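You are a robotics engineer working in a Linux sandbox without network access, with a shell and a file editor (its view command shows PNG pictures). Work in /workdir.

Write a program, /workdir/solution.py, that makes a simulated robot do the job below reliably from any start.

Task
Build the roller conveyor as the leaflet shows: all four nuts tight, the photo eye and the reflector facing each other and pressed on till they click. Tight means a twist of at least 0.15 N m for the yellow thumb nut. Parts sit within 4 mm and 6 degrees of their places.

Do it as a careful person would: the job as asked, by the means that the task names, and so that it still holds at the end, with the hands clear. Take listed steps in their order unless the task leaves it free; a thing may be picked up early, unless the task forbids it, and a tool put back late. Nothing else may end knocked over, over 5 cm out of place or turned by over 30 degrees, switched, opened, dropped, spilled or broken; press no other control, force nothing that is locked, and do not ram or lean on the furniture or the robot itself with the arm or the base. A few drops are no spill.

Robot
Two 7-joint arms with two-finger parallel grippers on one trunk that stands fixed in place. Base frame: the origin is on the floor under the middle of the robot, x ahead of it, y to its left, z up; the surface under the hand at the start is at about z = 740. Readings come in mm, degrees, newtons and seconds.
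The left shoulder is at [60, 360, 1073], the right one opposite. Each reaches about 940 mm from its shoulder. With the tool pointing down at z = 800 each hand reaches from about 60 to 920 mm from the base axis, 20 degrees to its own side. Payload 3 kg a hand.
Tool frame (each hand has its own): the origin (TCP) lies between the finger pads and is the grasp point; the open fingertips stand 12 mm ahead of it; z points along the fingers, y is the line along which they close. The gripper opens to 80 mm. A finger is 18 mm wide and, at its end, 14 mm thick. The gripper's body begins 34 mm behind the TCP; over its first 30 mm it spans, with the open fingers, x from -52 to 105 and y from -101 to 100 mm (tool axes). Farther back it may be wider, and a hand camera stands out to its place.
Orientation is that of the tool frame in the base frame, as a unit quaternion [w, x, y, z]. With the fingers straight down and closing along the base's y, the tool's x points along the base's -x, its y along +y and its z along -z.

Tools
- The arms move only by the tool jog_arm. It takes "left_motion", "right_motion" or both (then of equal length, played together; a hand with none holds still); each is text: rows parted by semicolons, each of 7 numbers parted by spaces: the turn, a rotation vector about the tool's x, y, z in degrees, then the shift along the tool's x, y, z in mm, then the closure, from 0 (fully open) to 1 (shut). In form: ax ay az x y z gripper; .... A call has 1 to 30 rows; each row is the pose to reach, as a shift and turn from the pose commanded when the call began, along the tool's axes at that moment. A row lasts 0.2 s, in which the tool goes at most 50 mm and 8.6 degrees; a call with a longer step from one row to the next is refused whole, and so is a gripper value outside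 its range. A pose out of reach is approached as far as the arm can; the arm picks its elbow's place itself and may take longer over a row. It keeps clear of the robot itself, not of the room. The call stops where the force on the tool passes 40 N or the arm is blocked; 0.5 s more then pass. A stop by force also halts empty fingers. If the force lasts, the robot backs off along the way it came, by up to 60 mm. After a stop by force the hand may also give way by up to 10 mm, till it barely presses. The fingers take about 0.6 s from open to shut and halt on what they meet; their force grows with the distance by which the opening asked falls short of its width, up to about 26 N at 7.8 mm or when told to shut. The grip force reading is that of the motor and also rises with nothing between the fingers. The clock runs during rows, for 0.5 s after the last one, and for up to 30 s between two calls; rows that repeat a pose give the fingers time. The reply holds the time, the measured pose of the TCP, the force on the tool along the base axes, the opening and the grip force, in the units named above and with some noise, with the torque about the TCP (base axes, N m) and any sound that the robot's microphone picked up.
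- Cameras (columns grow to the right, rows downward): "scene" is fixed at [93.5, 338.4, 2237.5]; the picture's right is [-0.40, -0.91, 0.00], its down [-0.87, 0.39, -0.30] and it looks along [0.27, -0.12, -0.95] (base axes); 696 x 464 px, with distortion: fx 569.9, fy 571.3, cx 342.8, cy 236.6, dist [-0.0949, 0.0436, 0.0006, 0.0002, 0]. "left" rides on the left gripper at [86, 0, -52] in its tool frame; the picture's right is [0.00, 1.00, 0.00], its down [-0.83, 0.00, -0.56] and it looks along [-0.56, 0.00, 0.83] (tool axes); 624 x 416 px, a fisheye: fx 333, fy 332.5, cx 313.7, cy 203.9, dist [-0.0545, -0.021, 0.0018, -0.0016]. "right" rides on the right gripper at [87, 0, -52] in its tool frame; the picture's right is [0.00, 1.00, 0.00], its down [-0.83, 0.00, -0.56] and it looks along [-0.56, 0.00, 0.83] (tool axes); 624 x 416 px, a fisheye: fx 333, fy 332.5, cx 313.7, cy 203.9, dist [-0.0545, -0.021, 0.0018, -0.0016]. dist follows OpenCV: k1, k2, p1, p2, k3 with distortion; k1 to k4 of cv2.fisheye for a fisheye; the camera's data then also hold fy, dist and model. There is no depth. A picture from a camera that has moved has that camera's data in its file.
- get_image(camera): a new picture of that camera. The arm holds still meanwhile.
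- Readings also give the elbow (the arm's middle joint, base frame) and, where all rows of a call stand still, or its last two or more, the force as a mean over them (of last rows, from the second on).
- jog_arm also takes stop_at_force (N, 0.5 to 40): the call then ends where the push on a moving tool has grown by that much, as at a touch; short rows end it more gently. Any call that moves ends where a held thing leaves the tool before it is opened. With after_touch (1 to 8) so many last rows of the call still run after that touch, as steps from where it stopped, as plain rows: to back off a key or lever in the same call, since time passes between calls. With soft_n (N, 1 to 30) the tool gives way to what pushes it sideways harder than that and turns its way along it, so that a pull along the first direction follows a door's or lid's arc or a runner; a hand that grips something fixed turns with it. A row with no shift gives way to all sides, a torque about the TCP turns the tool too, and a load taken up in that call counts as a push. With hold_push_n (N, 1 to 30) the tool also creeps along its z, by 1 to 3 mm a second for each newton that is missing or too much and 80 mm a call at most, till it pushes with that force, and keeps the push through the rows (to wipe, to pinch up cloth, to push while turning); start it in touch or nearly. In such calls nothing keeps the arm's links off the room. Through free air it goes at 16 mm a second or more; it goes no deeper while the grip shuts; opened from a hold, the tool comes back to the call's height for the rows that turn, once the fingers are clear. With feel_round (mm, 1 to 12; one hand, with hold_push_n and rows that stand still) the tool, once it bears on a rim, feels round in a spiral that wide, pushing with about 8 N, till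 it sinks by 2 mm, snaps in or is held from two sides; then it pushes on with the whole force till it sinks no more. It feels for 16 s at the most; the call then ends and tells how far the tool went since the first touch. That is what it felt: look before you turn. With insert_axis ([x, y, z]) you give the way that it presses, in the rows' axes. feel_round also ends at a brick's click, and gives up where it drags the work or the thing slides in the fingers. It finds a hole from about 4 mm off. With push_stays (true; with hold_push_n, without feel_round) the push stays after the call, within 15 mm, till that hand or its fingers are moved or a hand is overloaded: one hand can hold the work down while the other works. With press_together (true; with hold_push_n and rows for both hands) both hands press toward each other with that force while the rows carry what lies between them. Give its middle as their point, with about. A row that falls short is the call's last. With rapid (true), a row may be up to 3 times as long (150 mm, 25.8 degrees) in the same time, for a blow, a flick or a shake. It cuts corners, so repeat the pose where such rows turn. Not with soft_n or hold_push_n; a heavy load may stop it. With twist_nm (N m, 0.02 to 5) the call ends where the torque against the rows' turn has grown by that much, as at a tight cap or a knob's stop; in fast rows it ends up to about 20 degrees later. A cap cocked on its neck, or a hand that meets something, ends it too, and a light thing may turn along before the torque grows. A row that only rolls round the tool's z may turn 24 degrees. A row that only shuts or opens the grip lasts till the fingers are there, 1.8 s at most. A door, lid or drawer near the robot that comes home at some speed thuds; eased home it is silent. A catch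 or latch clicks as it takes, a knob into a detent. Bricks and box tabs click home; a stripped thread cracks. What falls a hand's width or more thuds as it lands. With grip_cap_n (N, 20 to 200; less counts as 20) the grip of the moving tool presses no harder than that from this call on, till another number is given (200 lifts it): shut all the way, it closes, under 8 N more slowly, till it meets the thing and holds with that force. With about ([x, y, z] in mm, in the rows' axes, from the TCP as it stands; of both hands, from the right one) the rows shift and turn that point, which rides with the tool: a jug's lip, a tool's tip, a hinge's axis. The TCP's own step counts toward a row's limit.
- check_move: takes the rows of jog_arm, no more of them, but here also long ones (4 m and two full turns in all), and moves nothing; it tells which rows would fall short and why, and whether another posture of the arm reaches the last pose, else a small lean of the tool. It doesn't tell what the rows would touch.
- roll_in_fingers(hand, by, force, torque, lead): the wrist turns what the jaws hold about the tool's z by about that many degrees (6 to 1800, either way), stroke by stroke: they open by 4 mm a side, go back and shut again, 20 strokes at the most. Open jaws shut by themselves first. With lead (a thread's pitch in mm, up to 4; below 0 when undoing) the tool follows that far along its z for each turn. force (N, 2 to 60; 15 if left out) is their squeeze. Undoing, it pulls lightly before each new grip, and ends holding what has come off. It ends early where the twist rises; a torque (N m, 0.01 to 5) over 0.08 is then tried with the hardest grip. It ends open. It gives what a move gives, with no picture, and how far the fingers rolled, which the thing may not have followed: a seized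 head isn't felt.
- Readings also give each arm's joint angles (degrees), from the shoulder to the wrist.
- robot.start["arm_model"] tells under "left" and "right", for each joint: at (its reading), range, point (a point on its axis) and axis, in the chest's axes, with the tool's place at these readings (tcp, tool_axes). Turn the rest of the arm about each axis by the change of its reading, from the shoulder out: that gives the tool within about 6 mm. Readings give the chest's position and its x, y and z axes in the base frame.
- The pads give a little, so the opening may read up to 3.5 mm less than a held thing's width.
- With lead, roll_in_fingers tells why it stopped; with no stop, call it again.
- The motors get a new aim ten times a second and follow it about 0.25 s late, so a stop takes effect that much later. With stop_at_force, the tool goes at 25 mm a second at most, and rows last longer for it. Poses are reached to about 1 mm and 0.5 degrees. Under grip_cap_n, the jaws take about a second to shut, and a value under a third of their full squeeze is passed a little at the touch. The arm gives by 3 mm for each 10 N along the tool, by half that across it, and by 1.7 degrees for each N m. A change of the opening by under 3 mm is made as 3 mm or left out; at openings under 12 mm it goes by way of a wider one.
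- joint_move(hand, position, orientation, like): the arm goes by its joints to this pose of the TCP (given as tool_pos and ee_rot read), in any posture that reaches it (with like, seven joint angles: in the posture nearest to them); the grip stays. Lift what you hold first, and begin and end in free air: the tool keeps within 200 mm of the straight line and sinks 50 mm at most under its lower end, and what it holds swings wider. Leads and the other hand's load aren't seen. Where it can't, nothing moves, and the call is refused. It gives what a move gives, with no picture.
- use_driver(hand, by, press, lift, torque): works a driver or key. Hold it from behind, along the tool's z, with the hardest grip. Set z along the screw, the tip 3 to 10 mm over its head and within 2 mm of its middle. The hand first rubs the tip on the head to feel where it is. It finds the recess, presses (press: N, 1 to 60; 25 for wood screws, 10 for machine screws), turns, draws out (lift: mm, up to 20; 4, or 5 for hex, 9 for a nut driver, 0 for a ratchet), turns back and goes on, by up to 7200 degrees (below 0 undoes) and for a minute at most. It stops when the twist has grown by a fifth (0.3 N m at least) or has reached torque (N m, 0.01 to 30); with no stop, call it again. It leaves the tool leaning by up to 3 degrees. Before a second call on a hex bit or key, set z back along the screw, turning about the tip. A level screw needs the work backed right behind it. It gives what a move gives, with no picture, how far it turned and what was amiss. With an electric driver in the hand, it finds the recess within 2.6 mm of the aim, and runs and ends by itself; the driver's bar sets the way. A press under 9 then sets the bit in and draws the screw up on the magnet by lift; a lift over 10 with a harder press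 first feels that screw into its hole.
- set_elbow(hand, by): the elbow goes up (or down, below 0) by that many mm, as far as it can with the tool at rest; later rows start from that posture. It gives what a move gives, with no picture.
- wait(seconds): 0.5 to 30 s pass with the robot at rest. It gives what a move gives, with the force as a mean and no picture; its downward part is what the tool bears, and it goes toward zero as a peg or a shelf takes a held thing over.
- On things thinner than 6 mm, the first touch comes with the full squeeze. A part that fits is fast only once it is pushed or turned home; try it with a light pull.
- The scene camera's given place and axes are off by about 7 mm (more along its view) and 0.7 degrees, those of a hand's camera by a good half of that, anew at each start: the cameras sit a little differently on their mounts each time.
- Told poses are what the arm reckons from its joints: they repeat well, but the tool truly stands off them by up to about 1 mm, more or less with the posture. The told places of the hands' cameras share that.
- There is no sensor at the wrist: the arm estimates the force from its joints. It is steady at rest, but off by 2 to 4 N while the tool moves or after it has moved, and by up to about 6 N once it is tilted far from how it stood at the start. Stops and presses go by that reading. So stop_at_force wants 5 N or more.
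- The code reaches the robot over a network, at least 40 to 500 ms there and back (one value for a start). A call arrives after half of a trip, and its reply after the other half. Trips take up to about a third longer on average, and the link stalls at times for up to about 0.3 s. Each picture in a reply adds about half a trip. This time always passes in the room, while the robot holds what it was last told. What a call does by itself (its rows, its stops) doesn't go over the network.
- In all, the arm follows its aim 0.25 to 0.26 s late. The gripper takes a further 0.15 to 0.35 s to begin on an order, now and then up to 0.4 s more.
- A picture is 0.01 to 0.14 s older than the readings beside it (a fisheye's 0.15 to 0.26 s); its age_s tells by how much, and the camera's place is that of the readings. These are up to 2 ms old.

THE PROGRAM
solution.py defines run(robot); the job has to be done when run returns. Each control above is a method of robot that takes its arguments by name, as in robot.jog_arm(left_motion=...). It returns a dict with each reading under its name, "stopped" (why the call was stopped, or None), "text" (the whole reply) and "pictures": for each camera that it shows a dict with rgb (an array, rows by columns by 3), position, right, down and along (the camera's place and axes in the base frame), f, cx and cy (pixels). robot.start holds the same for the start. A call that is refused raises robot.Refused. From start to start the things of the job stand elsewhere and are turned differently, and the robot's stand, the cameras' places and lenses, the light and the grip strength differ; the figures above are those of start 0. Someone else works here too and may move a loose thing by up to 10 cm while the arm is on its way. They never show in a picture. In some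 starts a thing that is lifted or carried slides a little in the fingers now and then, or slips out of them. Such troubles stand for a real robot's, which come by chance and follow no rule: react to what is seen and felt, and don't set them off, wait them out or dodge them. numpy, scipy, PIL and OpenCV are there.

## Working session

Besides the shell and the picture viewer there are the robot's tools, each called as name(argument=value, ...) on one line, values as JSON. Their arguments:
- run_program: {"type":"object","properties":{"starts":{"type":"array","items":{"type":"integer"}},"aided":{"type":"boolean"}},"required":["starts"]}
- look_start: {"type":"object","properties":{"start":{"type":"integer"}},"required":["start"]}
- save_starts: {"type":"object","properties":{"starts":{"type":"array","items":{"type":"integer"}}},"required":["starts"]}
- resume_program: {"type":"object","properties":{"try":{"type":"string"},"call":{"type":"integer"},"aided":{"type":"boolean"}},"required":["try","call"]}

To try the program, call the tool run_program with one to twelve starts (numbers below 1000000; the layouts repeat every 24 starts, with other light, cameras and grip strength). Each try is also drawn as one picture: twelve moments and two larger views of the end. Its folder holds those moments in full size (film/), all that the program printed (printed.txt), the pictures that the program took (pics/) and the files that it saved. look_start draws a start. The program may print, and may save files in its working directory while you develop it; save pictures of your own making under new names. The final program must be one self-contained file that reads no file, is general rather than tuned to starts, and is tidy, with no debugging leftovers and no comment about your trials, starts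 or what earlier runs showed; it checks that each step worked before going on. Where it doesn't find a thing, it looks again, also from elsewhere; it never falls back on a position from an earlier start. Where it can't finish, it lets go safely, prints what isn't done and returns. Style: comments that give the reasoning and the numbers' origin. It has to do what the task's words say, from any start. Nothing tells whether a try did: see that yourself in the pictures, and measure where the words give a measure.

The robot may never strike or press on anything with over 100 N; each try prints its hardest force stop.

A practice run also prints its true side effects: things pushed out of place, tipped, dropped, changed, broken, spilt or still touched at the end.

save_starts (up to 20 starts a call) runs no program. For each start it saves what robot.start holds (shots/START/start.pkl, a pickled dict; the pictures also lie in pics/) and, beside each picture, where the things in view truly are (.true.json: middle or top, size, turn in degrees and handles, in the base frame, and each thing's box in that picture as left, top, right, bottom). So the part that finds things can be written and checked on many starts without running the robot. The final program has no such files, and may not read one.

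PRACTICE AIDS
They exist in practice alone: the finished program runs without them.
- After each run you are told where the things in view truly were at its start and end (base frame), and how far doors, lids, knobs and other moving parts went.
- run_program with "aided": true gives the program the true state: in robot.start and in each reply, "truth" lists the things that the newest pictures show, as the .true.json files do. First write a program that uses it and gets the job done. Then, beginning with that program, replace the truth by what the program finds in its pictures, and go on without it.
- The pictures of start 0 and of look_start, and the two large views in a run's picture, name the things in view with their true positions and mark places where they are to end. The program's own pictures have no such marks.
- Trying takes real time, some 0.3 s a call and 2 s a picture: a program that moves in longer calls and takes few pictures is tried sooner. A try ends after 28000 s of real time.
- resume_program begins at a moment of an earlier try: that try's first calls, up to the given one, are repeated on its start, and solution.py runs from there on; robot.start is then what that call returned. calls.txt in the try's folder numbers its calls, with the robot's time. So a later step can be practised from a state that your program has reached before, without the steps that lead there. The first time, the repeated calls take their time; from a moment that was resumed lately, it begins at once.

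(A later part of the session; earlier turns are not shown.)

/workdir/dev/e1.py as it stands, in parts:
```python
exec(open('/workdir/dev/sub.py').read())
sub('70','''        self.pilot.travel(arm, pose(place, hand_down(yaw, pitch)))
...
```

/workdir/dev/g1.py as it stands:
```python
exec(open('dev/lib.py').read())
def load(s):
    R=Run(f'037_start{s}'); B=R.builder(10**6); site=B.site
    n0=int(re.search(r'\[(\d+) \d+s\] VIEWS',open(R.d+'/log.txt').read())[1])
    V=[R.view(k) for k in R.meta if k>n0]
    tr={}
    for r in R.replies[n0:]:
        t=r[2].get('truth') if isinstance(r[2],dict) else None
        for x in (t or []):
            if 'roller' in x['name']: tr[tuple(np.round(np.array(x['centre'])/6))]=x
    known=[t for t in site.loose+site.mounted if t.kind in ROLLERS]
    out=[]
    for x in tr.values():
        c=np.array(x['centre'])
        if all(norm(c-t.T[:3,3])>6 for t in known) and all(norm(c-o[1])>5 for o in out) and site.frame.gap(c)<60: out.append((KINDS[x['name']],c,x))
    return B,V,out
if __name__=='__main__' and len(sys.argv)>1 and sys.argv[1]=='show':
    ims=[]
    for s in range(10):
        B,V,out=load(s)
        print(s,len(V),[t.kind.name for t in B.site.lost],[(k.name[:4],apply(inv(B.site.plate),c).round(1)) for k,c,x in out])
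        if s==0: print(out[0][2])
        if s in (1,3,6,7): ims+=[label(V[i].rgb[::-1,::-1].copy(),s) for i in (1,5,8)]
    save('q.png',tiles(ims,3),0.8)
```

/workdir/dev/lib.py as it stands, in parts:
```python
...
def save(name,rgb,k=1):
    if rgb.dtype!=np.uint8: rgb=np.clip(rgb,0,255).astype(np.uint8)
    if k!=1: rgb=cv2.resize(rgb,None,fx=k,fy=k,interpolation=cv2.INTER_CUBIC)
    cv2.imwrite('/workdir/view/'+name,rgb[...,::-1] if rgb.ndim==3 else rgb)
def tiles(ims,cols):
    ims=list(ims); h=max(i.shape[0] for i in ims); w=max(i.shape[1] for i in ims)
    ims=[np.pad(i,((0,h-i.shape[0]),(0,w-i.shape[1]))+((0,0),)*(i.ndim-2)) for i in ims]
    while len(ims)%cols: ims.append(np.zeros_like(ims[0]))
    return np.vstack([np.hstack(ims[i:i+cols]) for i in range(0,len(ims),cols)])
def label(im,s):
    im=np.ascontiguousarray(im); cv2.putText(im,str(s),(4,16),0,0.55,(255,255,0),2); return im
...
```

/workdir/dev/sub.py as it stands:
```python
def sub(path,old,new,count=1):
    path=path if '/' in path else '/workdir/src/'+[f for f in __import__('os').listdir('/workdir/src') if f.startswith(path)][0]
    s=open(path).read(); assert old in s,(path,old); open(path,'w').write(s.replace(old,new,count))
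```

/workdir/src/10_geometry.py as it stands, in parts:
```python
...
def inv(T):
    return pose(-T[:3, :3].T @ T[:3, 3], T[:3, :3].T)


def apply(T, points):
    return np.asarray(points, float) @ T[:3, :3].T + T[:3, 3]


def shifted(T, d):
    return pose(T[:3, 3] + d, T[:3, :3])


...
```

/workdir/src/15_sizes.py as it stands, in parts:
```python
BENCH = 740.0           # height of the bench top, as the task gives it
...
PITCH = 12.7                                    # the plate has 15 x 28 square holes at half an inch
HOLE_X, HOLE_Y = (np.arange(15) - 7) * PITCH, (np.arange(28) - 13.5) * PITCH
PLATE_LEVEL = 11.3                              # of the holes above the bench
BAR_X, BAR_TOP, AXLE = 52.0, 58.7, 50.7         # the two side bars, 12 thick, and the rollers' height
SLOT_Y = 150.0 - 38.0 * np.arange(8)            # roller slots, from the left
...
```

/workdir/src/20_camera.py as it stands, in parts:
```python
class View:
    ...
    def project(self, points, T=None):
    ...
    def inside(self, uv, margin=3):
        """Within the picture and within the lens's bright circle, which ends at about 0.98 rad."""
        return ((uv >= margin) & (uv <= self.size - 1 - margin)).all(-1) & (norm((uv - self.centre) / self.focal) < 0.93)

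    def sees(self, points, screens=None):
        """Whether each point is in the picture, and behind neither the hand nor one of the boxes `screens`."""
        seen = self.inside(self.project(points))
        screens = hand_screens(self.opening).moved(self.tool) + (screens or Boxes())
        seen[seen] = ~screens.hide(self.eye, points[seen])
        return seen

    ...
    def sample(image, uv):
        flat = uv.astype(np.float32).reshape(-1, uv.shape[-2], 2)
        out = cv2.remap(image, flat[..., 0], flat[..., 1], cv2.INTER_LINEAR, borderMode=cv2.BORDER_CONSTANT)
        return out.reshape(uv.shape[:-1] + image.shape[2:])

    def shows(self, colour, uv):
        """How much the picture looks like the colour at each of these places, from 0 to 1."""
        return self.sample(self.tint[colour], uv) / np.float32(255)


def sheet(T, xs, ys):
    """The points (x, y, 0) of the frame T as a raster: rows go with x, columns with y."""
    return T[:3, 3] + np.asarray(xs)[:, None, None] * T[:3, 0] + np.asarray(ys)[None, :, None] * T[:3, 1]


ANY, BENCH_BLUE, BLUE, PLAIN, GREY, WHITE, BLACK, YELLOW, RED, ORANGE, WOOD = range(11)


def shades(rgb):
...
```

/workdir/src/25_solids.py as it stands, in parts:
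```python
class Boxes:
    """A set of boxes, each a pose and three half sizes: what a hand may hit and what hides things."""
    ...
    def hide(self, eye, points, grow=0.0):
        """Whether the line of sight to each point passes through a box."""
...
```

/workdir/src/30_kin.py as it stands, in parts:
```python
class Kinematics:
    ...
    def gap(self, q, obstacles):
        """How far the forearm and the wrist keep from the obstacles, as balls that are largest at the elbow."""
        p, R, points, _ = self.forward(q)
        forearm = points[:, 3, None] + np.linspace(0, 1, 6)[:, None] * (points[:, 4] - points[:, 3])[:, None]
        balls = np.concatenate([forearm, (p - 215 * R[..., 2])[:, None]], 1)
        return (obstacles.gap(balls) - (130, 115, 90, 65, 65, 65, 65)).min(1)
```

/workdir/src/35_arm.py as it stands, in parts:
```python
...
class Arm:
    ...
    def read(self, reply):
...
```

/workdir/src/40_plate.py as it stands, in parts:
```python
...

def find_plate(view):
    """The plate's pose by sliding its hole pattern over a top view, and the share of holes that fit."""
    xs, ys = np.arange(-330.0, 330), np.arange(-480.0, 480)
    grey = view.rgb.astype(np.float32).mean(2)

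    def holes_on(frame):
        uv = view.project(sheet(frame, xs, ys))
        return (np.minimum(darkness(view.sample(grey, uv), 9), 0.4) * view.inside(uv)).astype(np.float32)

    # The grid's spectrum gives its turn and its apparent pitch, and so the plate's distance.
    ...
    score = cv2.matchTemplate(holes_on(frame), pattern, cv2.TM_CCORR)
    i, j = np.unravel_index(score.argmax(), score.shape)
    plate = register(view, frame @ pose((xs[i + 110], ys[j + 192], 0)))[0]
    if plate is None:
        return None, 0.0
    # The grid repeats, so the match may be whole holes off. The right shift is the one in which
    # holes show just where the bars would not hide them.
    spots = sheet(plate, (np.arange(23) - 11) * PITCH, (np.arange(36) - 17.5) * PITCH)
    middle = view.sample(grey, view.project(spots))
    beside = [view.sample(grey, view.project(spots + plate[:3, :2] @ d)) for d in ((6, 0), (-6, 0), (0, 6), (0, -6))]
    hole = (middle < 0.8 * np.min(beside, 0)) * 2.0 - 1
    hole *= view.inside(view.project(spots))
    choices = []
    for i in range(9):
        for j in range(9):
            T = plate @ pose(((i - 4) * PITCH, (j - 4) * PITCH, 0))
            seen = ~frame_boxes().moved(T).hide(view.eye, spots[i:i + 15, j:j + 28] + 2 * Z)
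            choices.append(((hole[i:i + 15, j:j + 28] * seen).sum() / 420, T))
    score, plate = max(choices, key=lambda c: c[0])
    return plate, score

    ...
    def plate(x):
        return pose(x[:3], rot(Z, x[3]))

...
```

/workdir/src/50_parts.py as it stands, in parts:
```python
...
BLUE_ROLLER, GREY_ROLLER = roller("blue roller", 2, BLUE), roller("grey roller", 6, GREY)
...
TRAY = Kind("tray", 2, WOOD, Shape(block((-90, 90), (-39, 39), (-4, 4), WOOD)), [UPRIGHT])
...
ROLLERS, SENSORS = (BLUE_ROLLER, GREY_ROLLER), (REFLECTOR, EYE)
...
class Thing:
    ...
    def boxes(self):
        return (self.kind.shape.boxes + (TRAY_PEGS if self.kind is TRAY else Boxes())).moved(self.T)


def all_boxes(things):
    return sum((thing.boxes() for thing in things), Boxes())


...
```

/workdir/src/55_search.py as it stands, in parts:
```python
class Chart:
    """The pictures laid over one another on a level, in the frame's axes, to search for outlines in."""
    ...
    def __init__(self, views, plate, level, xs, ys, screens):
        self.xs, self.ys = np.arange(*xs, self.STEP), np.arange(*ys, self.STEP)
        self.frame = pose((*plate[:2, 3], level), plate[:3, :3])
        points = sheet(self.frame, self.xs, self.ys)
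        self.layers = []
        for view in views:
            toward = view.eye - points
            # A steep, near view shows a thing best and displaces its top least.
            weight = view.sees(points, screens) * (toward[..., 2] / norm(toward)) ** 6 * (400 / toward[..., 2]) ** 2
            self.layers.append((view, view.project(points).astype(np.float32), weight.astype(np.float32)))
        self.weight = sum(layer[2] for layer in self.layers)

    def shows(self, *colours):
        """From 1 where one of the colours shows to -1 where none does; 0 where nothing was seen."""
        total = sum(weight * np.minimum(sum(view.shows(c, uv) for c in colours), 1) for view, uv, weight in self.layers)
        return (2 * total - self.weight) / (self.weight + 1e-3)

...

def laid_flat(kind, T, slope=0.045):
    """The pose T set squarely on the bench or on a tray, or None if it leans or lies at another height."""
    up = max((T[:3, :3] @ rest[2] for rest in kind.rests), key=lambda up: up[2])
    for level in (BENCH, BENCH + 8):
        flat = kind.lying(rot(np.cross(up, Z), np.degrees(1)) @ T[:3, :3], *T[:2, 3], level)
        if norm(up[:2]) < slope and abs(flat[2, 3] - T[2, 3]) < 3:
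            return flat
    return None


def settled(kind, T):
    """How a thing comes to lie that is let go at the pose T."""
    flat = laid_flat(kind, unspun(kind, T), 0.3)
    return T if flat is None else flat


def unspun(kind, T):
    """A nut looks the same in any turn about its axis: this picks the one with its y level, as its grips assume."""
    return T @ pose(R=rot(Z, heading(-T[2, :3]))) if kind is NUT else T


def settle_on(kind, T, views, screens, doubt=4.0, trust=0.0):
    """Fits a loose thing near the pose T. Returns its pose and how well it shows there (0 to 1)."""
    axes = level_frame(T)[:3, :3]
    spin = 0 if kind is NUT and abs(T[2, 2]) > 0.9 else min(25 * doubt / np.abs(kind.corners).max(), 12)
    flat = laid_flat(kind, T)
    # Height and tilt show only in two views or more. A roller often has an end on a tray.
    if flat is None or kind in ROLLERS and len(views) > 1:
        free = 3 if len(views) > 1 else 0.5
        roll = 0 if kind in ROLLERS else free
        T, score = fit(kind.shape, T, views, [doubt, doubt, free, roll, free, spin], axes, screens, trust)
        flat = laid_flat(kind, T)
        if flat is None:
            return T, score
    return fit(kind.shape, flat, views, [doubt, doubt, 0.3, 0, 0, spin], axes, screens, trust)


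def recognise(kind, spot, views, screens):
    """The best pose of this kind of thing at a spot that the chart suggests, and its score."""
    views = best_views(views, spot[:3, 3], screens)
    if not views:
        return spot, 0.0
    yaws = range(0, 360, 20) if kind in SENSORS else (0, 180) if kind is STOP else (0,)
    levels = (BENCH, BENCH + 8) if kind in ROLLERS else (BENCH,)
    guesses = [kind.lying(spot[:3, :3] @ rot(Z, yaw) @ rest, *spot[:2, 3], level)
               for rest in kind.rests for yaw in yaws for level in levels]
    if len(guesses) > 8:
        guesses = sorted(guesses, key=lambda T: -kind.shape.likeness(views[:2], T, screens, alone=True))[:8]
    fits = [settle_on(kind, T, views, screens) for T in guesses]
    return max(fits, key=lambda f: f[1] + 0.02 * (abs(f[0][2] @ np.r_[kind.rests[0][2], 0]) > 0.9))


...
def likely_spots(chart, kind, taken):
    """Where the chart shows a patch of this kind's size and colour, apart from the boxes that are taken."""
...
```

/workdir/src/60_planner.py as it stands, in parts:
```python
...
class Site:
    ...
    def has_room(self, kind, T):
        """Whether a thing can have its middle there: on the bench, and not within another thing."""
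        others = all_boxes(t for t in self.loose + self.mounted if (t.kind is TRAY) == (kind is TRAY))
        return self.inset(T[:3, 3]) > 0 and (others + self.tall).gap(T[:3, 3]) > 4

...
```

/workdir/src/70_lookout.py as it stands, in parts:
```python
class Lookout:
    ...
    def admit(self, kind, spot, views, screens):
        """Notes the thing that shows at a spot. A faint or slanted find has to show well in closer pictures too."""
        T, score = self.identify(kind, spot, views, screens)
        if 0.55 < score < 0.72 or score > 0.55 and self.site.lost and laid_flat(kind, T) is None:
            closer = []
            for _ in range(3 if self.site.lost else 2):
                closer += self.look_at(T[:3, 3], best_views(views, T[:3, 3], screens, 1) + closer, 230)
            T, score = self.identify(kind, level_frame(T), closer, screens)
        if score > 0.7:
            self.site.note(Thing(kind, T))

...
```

View /workdir/view/q.png

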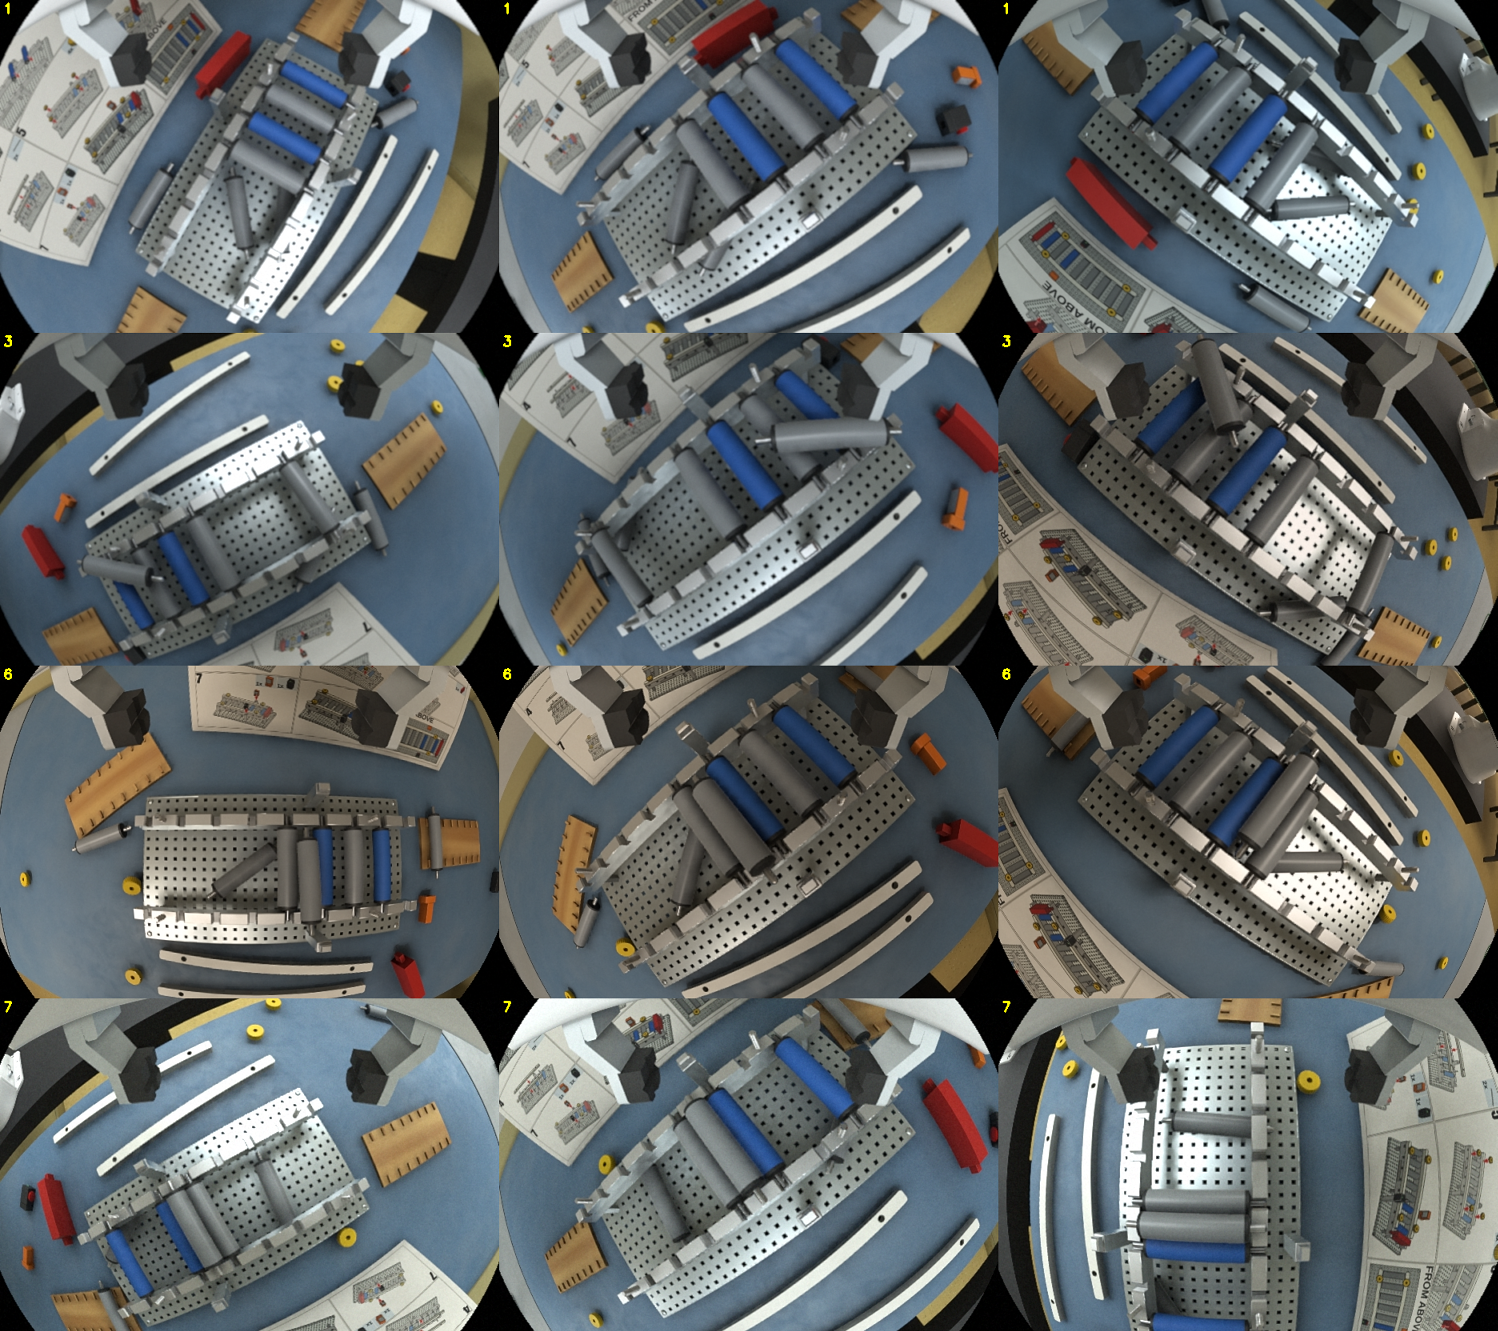

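```bash
cd /workdir; cat > /tmp/e.py <<'E'
exec(open('dev/sub.py').read())
sub('15','''PLATE_LEVEL = 11.3                              # of the holes above the bench
''','''PLATE_LEVEL = 11.3                              # of the holes above the bench; things lie on the plate at 13
''')
sub('40','''    middle = view.sample(grey, view.project(spots))
    beside = [view.sample(grey, view.project(spots + plate[:3, :2] @ d)) for d in ((6, 0), (-6, 0), (0, 6), (0, -6))]
    hole = (middle < 0.8 * np.min(beside, 0)) * 2.0 - 1
    hole *= view.inside(view.project(spots))
''','''    hole = (holes_shown(view, plate, spots) * 2.0 - 1) * view.inside(view.project(spots))
''')
sub('40','''def find_plate(view):
''','''def holes_shown(view, plate, spots):
    """Whether a hole shows at each of these spots of the plate: darker than the sheet on all four sides."""
    middle, *beside = (view.sample(view.rgb, view.project(spots + plate[:3, :2] @ d)).mean(-1)
                       for d in ((0, 0), (6, 0), (-6, 0), (0, 6), (0, -6)))
    return middle < 0.8 * np.min(beside, 0)


def backdrop(view, plate, points, screens):
    """How far grey at these points speaks for a loose thing, since the frame behind them is grey too.

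    Not at all where a hole of the plate shows through, and by half where the screens stand behind."""
    spots = sheet(plate, (np.arange(41) - 20) * PITCH, (np.arange(54) - 26.5) * PITCH)
    table = np.where(screens.hide(view.eye, spots + 2 * Z), 0.5, 1)
    table[13:-13, 13:-13] *= ~holes_shown(view, plate, spots[13:-13, 13:-13])
    eye, rays = apply(inv(plate), view.eye), (points - view.eye) @ plate[:3, :3]
    cells = np.rint((eye - rays * eye[2] / rays[..., 2:])[..., :2] / PITCH + (20, 26.5)).astype(int)
    return np.pad(table, 1, constant_values=1)[cells[..., 0].clip(-1, 41) + 1, cells[..., 1].clip(-1, 54) + 1]


def holes_through(boxes, views, plate):
    """The share of the plate's holes that show although these boxes would hide them."""
    holes = sheet(plate, HOLE_X, HOLE_Y)
    shown = np.concatenate([holes_shown(view, plate, holes)[boxes.hide(view.eye, holes + 2 * Z, -2.5) & view.sees(holes)]
                            for view in views])
    return shown.sum() / (len(shown) + 5)


def find_plate(view):
''')
sub('55','''            self.layers.append((view, view.project(points).astype(np.float32), weight.astype(np.float32)))
''','''            layer = view.project(points), weight, weight * backdrop(view, plate, points, screens)
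            self.layers.append((view, *(image.astype(np.float32) for image in layer)))
''')
sub('55','''        total = sum(weight * np.minimum(sum(view.shows(c, uv) for c in colours), 1) for view, uv, weight in self.layers)
''','''        total = sum(np.minimum(sum(view.shows(c, uv) * (if_plain if c in COLOURLESS else weight) for c in colours), weight)
                    for view, uv, weight, if_plain in self.layers)
''')
sub('20','''ANY, BENCH_BLUE, BLUE, PLAIN, GREY, WHITE, BLACK, YELLOW, RED, ORANGE, WOOD = range(11)
''','''ANY, BENCH_BLUE, BLUE, PLAIN, GREY, WHITE, BLACK, YELLOW, RED, ORANGE, WOOD = range(11)
COLOURLESS = (PLAIN, GREY, WHITE, BLACK)
''')
sub('55','''def laid_flat(kind, T, slope=0.045):
    """The pose T set squarely on the bench or on a tray, or None if it leans or lies at another height."""
    up = max((T[:3, :3] @ rest[2] for rest in kind.rests), key=lambda up: up[2])
    for level in (BENCH, BENCH + 8):
''','''def floors(T, screens):
    """What a thing may lie on at this place: the frame's plate, or else the bench or a tray."""
    return (BENCH + 13,) if screens.gap(np.r_[T[:2, 3], BENCH + 2]) < 0 else (BENCH, BENCH + 8)


def laid_flat(kind, T, screens, slope=0.045):
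    """The pose T set squarely on its floor, or None if it leans or lies at another height."""
    up = max((T[:3, :3] @ rest[2] for rest in kind.rests), key=lambda up: up[2])
    for level in floors(T, screens):
''')
sub('55','laid_flat(kind, unspun(kind, T), 0.3)','laid_flat(kind, unspun(kind, T), Boxes(), 0.3)')
sub('55','''    flat = laid_flat(kind, T)
    # Height''','''    flat = laid_flat(kind, T, screens)
    # Height''')
sub('55','''        flat = laid_flat(kind, T)
        if flat''','''        flat = laid_flat(kind, T, screens)
        if flat''')
sub('55','''    levels = (BENCH, BENCH + 8) if kind in ROLLERS else (BENCH,)
''','''    levels = floors(spot, screens)[:2 if kind in ROLLERS else 1]
''')
sub('70','laid_flat(kind, T) is None','laid_flat(kind, T, screens) is None')
E
python /tmp/e.py; cat > dev/g2.py <<'E'
exec(open('dev/g1.py').read().split("if __name__")[0])
ims=[]
for s in map(int,sys.argv[1:]):
    B,V,out=load(s); site=B.site; screens=site.frame+site.tall+all_boxes(site.mounted)
    for level in (24,46,64,78):
        ch=Chart(V,site.plate,BENCH+level,(-130,130),(-210,210),screens)
        im=np.repeat(((ch.shows(GREY)+1)*127)[...,None],3,2).astype(np.uint8)
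        taken=all_boxes(t for t in site.loose if t.kind is not TRAY)+all_boxes(t for t in site.mounted if t.kind is GREY_ROLLER)
        im=cv2.resize(im,None,fx=2,fy=2)
        for i,p in enumerate([p for p in likely_spots(ch,GREY_ROLLER,taken) if site.has_room(GREY_ROLLER,shifted(p,-5*Z))][:5]):
            a,b=[(apply(inv(site.plate)@p,(d,0,0))[:2]+(130,210))[::-1].astype(int) for d in (-43,43)]
            cv2.line(im,a,b,[(255,0,0),(255,160,0),(255,255,0),(0,255,0),(0,160,255)][i],2)
        for k,c,x in out:
            if k is GREY_ROLLER: cv2.circle(im,(apply(inv(site.plate),c)[:2]+(130,210))[::-1].astype(int),4,(255,0,255),-1)
        ims.append(label(im[::-1,::-1].copy(),f'{s} {level}'))
save('q.png',tiles(ims,4),0.9)
E
OMP_NUM_THREADS=1 python dev/g2.py 1 3 6 7 9
```

```text
(no output)
```

View /workdir/view/q.png

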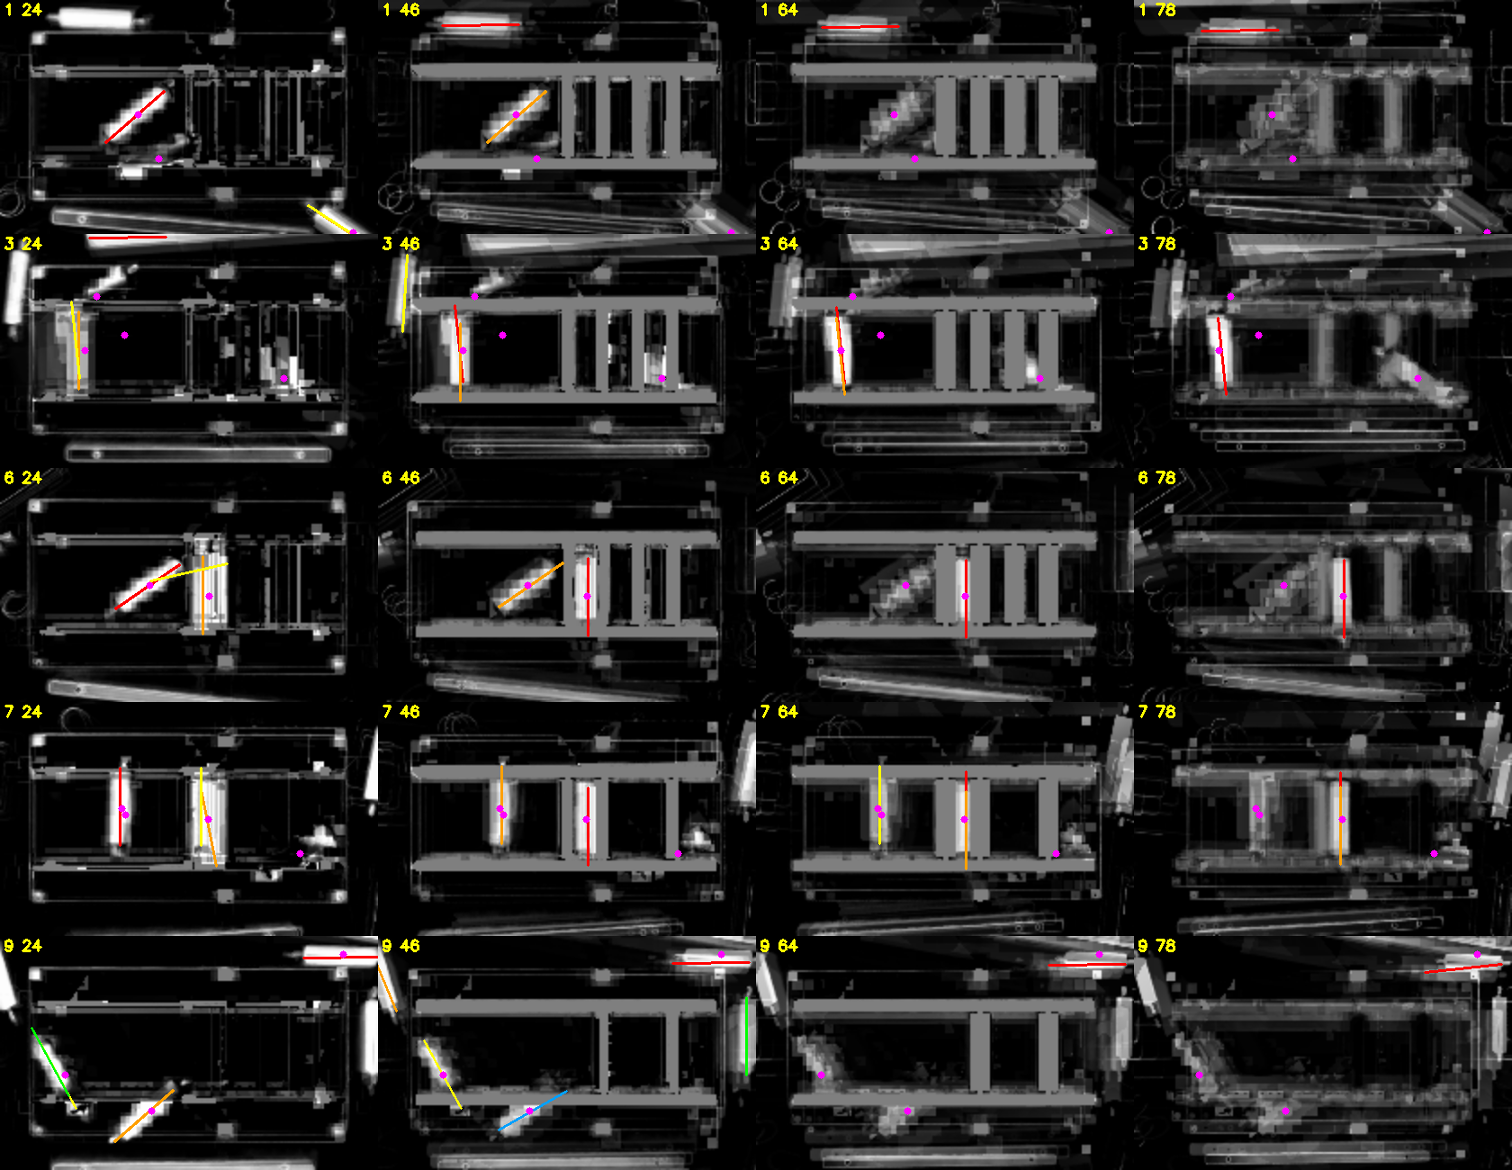

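```bash
cd /workdir && wc -l src/*.py && diff -r src src_bak_2145; cat src/55_search.py
```

```text
    16 src/00_about.py
    86 src/10_geometry.py
    13 src/15_sizes.py
   105 src/20_camera.py
   107 src/25_solids.py
    74 src/30_kin.py
   157 src/35_arm.py
   141 src/40_plate.py
   198 src/45_shapes.py
   127 src/50_parts.py
   191 src/55_search.py
   364 src/60_planner.py
    65 src/65_pilot.py
   246 src/70_lookout.py
   305 src/80_builder.py
  2195 total
diff -r src/15_sizes.py src_bak_2145/15_sizes.py
7c7
< PLATE_LEVEL = 11.3                              # of the holes above the bench; things lie on the plate at 13
---
> PLATE_LEVEL = 11.3                              # of the holes above the bench
diff -r src/20_camera.py src_bak_2145/20_camera.py
66d65
< COLOURLESS = (PLAIN, GREY, WHITE, BLACK)
diff -r src/40_plate.py src_bak_2145/40_plate.py
7,33d6
< def holes_shown(view, plate, spots):
<     """Whether a hole shows at each of these spots of the plate: darker than the sheet on all four sides."""
<     middle, *beside = (view.sample(view.rgb, view.project(spots + plate[:3, :2] @ d)).mean(-1)
<                        for d in ((0, 0), (6, 0), (-6, 0), (0, 6), (0, -6)))
<     return middle < 0.8 * np.min(beside, 0)
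< 
< 
< def backdrop(view, plate, points, screens):
<     """How far grey at these points speaks for a loose thing, since the frame behind them is grey too.
< 
<     Not at all where a hole of the plate shows through, and by half where the screens stand behind."""
<     spots = sheet(plate, (np.arange(41) - 20) * PITCH, (np.arange(54) - 26.5) * PITCH)
<     table = np.where(screens.hide(view.eye, spots + 2 * Z), 0.5, 1)
<     table[13:-13, 13:-13] *= ~holes_shown(view, plate, spots[13:-13, 13:-13])
<     eye, rays = apply(inv(plate), view.eye), (points - view.eye) @ plate[:3, :3]
<     cells = np.rint((eye - rays * eye[2] / rays[..., 2:])[..., :2] / PITCH + (20, 26.5)).astype(int)
<     return np.pad(table, 1, constant_values=1)[cells[..., 0].clip(-1, 41) + 1, cells[..., 1].clip(-1, 54) + 1]
< 
< 
< def holes_through(boxes, views, plate):
<     """The share of the plate's holes that show although these boxes would hide them."""
<     holes = sheet(plate, HOLE_X, HOLE_Y)
<     shown = np.concatenate([holes_shown(view, plate, holes)[boxes.hide(view.eye, holes + 2 * Z, -2.5) & view.sees(holes)]
<                             for view in views])
<     return shown.sum() / (len(shown) + 5)
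< 
< 
66c39,42
<     hole = (holes_shown(view, plate, spots) * 2.0 - 1) * view.inside(view.project(spots))
---
>     middle = view.sample(grey, view.project(spots))
>     beside = [view.sample(grey, view.project(spots + plate[:3, :2] @ d)) for d in ((6, 0), (-6, 0), (0, 6), (0, -6))]
>     hole = (middle < 0.8 * np.min(beside, 0)) * 2.0 - 1
>     hole *= view.inside(view.project(spots))
diff -r src/55_search.py src_bak_2145/55_search.py
14,15c14
<             layer = view.project(points), weight, weight * backdrop(view, plate, points, screens)
<             self.layers.append((view, *(image.astype(np.float32) for image in layer)))
---
>             self.layers.append((view, view.project(points).astype(np.float32), weight.astype(np.float32)))
20,21c19
<         total = sum(np.minimum(sum(view.shows(c, uv) * (if_plain if c in COLOURLESS else weight) for c in colours), weight)
<                     for view, uv, weight, if_plain in self.layers)
---
>         total = sum(weight * np.minimum(sum(view.shows(c, uv) for c in colours), 1) for view, uv, weight in self.layers)
56,62c54,55
< def floors(T, screens):
<     """What a thing may lie on at this place: the frame's plate, or else the bench or a tray."""
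<     return (BENCH + 13,) if screens.gap(np.r_[T[:2, 3], BENCH + 2]) < 0 else (BENCH, BENCH + 8)
< 
< 
< def laid_flat(kind, T, screens, slope=0.045):
<     """The pose T set squarely on its floor, or None if it leans or lies at another height."""
---
> def laid_flat(kind, T, slope=0.045):
>     """The pose T set squarely on the bench or on a tray, or None if it leans or lies at another height."""
64c57
<     for level in floors(T, screens):
---
>     for level in (BENCH, BENCH + 8):
73c66
<     flat = laid_flat(kind, unspun(kind, T), Boxes(), 0.3)
---
>     flat = laid_flat(kind, unspun(kind, T), 0.3)
86c79
<     flat = laid_flat(kind, T, screens)
---
>     flat = laid_flat(kind, T)
92c85
<         flat = laid_flat(kind, T, screens)
---
>         flat = laid_flat(kind, T)
104c97
<     levels = floors(spot, screens)[:2 if kind in ROLLERS else 1]
---
>     levels = (BENCH, BENCH + 8) if kind in ROLLERS else (BENCH,)
diff -r src/70_lookout.py src_bak_2145/70_lookout.py
148c148
<         if 0.55 < score < 0.72 or score > 0.55 and self.site.lost and laid_flat(kind, T, screens) is None:
---
>         if 0.55 < score < 0.72 or score > 0.55 and self.site.lost and laid_flat(kind, T) is None:
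class Chart:
    """The pictures laid over one another on a level, in the frame's axes, to search for outlines in."""
    STEP = 2.0

    def __init__(self, views, plate, level, xs, ys, screens):
        self.xs, self.ys = np.arange(*xs, self.STEP), np.arange(*ys, self.STEP)
        self.frame = pose((*plate[:2, 3], level), plate[:3, :3])
        points = sheet(self.frame, self.xs, self.ys)
        self.layers = []
        for view in views:
            toward = view.eye - points
            # A steep, near view shows a thing best and displaces its top least.
            weight = view.sees(points, screens) * (toward[..., 2] / norm(toward)) ** 6 * (400 / toward[..., 2]) ** 2
            layer = view.project(points), weight, weight * backdrop(view, plate, points, screens)
            self.layers.append((view, *(image.astype(np.float32) for image in layer)))
        self.weight = sum(layer[2] for layer in self.layers)

    def shows(self, *colours):
        """From 1 where one of the colours shows to -1 where none does; 0 where nothing was seen."""
        total = sum(np.minimum(sum(view.shows(c, uv) * (if_plain if c in COLOURLESS else weight) for c in colours), weight)
                    for view, uv, weight, if_plain in self.layers)
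        return (2 * total - self.weight) / (self.weight + 1e-3)

    def peaks(self, image, stencil, reach, yaws, least):
        """The poses at which stencil(x, y) fits the image, the best first."""
        grid = np.arange(-reach, reach + 1, self.STEP)
        best, turn = np.full(image.shape, -9, np.float32), np.zeros(image.shape)
        for yaw in yaws:
            kernel = stencil(*(sheet(np.eye(4), grid, grid) @ rot(Z, yaw)).transpose(2, 0, 1)[:2])
            score = cv2.filter2D(image, -1, kernel.astype(np.float32), borderType=cv2.BORDER_CONSTANT)
            turn[score > best] = yaw
            best = np.maximum(best, score)
        tops = np.argwhere((best == ndimage.maximum_filter(best, 9)) & (best > least))
        tops = sorted(map(tuple, tops), key=lambda k: -best[k])
        return [self.frame @ pose((self.xs[i], self.ys[j], 0), rot(Z, turn[i, j])) for i, j in tops]


def patch(length, width):
    """A stencil for a patch of this size that stands apart; a perfect fit scores 1."""
    def stencil(x, y):
        out = np.maximum(np.abs(x) - length / 2, np.abs(y) - width / 2)
        inside, around = out < -1, (out > 3) & (out < 9)
        return 0.65 * inside / inside.sum() - 0.35 * around / around.sum()
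    return stencil


def best_views(views, point, screens, count=3):
    def merit(view):
        toward = view.eye - point
        around = point + 14 * np.array([X, -X, Y, -Y, Z])
        return view.sees(around, screens).mean() ** 3 * (toward[2] / norm(toward)) ** 2 / norm(toward)
    ranked = sorted(((merit(view), i) for i, view in enumerate(views)), reverse=True)
    return [views[i] for m, i in ranked[:count] if m > 0.08 * ranked[0][0]]


def floors(T, screens):
    """What a thing may lie on at this place: the frame's plate, or else the bench or a tray."""
    return (BENCH + 13,) if screens.gap(np.r_[T[:2, 3], BENCH + 2]) < 0 else (BENCH, BENCH + 8)


def laid_flat(kind, T, screens, slope=0.045):
    """The pose T set squarely on its floor, or None if it leans or lies at another height."""
    up = max((T[:3, :3] @ rest[2] for rest in kind.rests), key=lambda up: up[2])
    for level in floors(T, screens):
        flat = kind.lying(rot(np.cross(up, Z), np.degrees(1)) @ T[:3, :3], *T[:2, 3], level)
        if norm(up[:2]) < slope and abs(flat[2, 3] - T[2, 3]) < 3:
            return flat
    return None


def settled(kind, T):
    """How a thing comes to lie that is let go at the pose T."""
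    flat = laid_flat(kind, unspun(kind, T), Boxes(), 0.3)
    return T if flat is None else flat


def unspun(kind, T):
    """A nut looks the same in any turn about its axis: this picks the one with its y level, as its grips assume."""
    return T @ pose(R=rot(Z, heading(-T[2, :3]))) if kind is NUT else T


def settle_on(kind, T, views, screens, doubt=4.0, trust=0.0):
    """Fits a loose thing near the pose T. Returns its pose and how well it shows there (0 to 1)."""
    axes = level_frame(T)[:3, :3]
    spin = 0 if kind is NUT and abs(T[2, 2]) > 0.9 else min(25 * doubt / np.abs(kind.corners).max(), 12)
    flat = laid_flat(kind, T, screens)
    # Height and tilt show only in two views or more. A roller often has an end on a tray.
    if flat is None or kind in ROLLERS and len(views) > 1:
        free = 3 if len(views) > 1 else 0.5
        roll = 0 if kind in ROLLERS else free
        T, score = fit(kind.shape, T, views, [doubt, doubt, free, roll, free, spin], axes, screens, trust)
        flat = laid_flat(kind, T, screens)
        if flat is None:
            return T, score
    return fit(kind.shape, flat, views, [doubt, doubt, 0.3, 0, 0, spin], axes, screens, trust)


def recognise(kind, spot, views, screens):
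    """The best pose of this kind of thing at a spot that the chart suggests, and its score."""
    views = best_views(views, spot[:3, 3], screens)
    if not views:
        return spot, 0.0
    yaws = range(0, 360, 20) if kind in SENSORS else (0, 180) if kind is STOP else (0,)
    levels = floors(spot, screens)[:2 if kind in ROLLERS else 1]
    guesses = [kind.lying(spot[:3, :3] @ rot(Z, yaw) @ rest, *spot[:2, 3], level)
               for rest in kind.rests for yaw in yaws for level in levels]
    if len(guesses) > 8:
        guesses = sorted(guesses, key=lambda T: -kind.shape.likeness(views[:2], T, screens, alone=True))[:8]
    fits = [settle_on(kind, T, views, screens) for T in guesses]
    return max(fits, key=lambda f: f[1] + 0.02 * (abs(f[0][2] @ np.r_[kind.rests[0][2], 0]) > 0.9))


def recognise_fallen(kind, spot, views, screens):
    """The same for a thing that may have fallen onto others, and so may lie at any height and slant."""
    views = best_views(views, spot[:3, 3], screens)
    if len(views) < 2:
        return spot, 0.0
    # Its middle is near that of the space in which all views show its colour.
    grid = np.stack(np.meshgrid(*[np.arange(-36, 37, 3.0)] * 3), -1)
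    votes = np.prod([view.shows(kind.colour, view.project(spot[:3, 3] + grid)) for view in views], 0)
    middle = spot[:3, 3] + np.average(grid, (0, 1, 2), votes * np.exp(-(norm(grid) / 30) ** 2) + 1e-9)
    dice, length = np.random.default_rng(0), np.ptp(kind.corners[:, 0])
    if length < 80:
        turns = Rotation.random(400, dice).as_matrix()
    else:       # the chart has told which way a long thing points, and one end is at most 40 mm over the other
        turns = [spot[:3, :3] @ rot(Y, np.degrees(slope / length)) @ R @ rest
                 for slope in range(-40, 41, 10) for R in END_FOR_END for rest in kind.rests]
    guesses = sorted((pose(middle, R) for R in turns), key=lambda T: -kind.shape.likeness(views, T, screens, alone=True))
    fits, turn = [], min(800 / length, 15)
    for T in guesses[:12]:
        for share in (1, 0.4):
            doubt = share * np.array([5, 5, 6, 0 if kind in ROLLERS else 15, turn, 0 if kind is NUT else turn])
            T, score = fit(kind.shape, T, views, doubt, T[:3, :3], screens)
        fits.append((unspun(kind, T), score))
    return max(fits, key=lambda f: f[1])


def likely_spots(chart, kind, taken):
    """Where the chart shows a patch of this kind's size and colour, apart from the boxes that are taken."""
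    length, width = np.abs(kind.rests[0] @ np.ptp(kind.corners, axis=0))[:2]
    length = 88 if kind is STOP or kind in ROLLERS else length      # without pins and tabs
    yaws = (0,) if kind is NUT else np.arange(0, 180, min(500 / length, 15))
    image, points = chart.shows(kind.colour), sheet(chart.frame, chart.xs, chart.ys)
    if length < 80:     # a small part may show mostly its lens, its bare metal or the glare on it: these count half
        image = (image + chart.shows(PLAIN, *set(kind.shape.face_colour))) / 2
    for B, half in taken.items:
        covered = (np.abs((points - B[:3, 3]) @ B[:3, :3]) < half + 3 + 20 * np.abs(B[2, :3])).all(-1)
        image[covered] = 0 if kind is TRAY else -0.3                # a tray may go on under the things
    return chart.peaks(image, patch(length, width), 2 * int(np.hypot(length, width) / 4) + 12, yaws, 0.3)


LEAFLET = Shape(block((0, 2), (-210.5, 210.5), (0, 297), WHITE))        # an A3 sheet, leaning back 28 degrees


def find_leaflet(chart, views, screens):
    """The leaflet's pose, by its lower edge: white behind it, and bench before it and beside it."""
    def stencil(x, y):
        inside = (np.abs(y) < 208) & (x > 1) & (x < 14)
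        around = ((np.abs(y) < 208) & (x < -1) & (x > -9)) | ((np.abs(np.abs(y) - 228) < 14) & (np.abs(x) < 14))
        return 0.5 * inside / inside.sum() - 0.5 * around / around.sum()

    fits = [fit(LEAFLET, pose((*spot[:2, 3], BENCH), spot[:3, :3] @ rot(Y, LEAFLET_LEAN)), views,
                [3, 6, 0, 0, 0.3, 1.2], screens=screens, trust=1)
            for spot in chart.peaks(chart.shows(WHITE, GREY), stencil, 246, np.arange(-35, 36, 1.0), 0.4)[:2]]
    T, score = max(fits, key=lambda f: f[1], default=(None, 0))
    return T if score > 0.7 else None


def read_leaflet(view, leaflet):
    """From the panel FROM ABOVE: the slots of the blue rollers, and the side (x) of the reflector's post.

    The panel draws the frame at 0.345 of its size, and its four yellow nuts serve as marks."""
    def on_panel(x, y, shift):
        drawn = np.stack(np.broadcast_arrays(0, 0.345 * y - 135.2, 0.345 * x + 46.7), -1)
        return apply(leaflet, drawn + shift)

    def colour_at(image, points):
        return view.sample(image, view.project(points)) * view.sees(points)

    shifts = np.array(list(product([0], np.arange(-12, 12.1, 0.5), np.arange(-8, 8.1, 0.5))))
    nuts = np.array([(x + a, y + b) for x in (-BAR_X, BAR_X) for y in STUD_Y for a, b in ((7, 0), (-7, 0), (0, 7), (0, -7))])
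    shade = shades(view.rgb) - view.neutral
    blueness = shade[..., 1] - shade[..., 0]
    marks = -colour_at(blueness, on_panel(*nuts.T, shifts[:, None])).clip(-1, 0).reshape(-1, 4, 4).mean(2)
    k = marks.sum(1).argmax()
    slots = colour_at(blueness, on_panel(np.arange(-30, 31, 5.0), SLOT_Y[:, None], shifts[k])).mean(1)
    posts = colour_at(blueness, on_panel(np.array([[-POST_X], [POST_X]]), POST_Y + np.arange(-6, 7, 3.0), shifts[k])).mean(1)
    order = np.argsort(-slots)
    if marks[k].min() < 0.25 or slots[order[1]] - slots[order[2]] < 0.25 or abs(posts[0] - posts[1]) < 0.3:
        return None
    return sorted(order[:2]), 1 if posts[1] < posts[0] else -1
```

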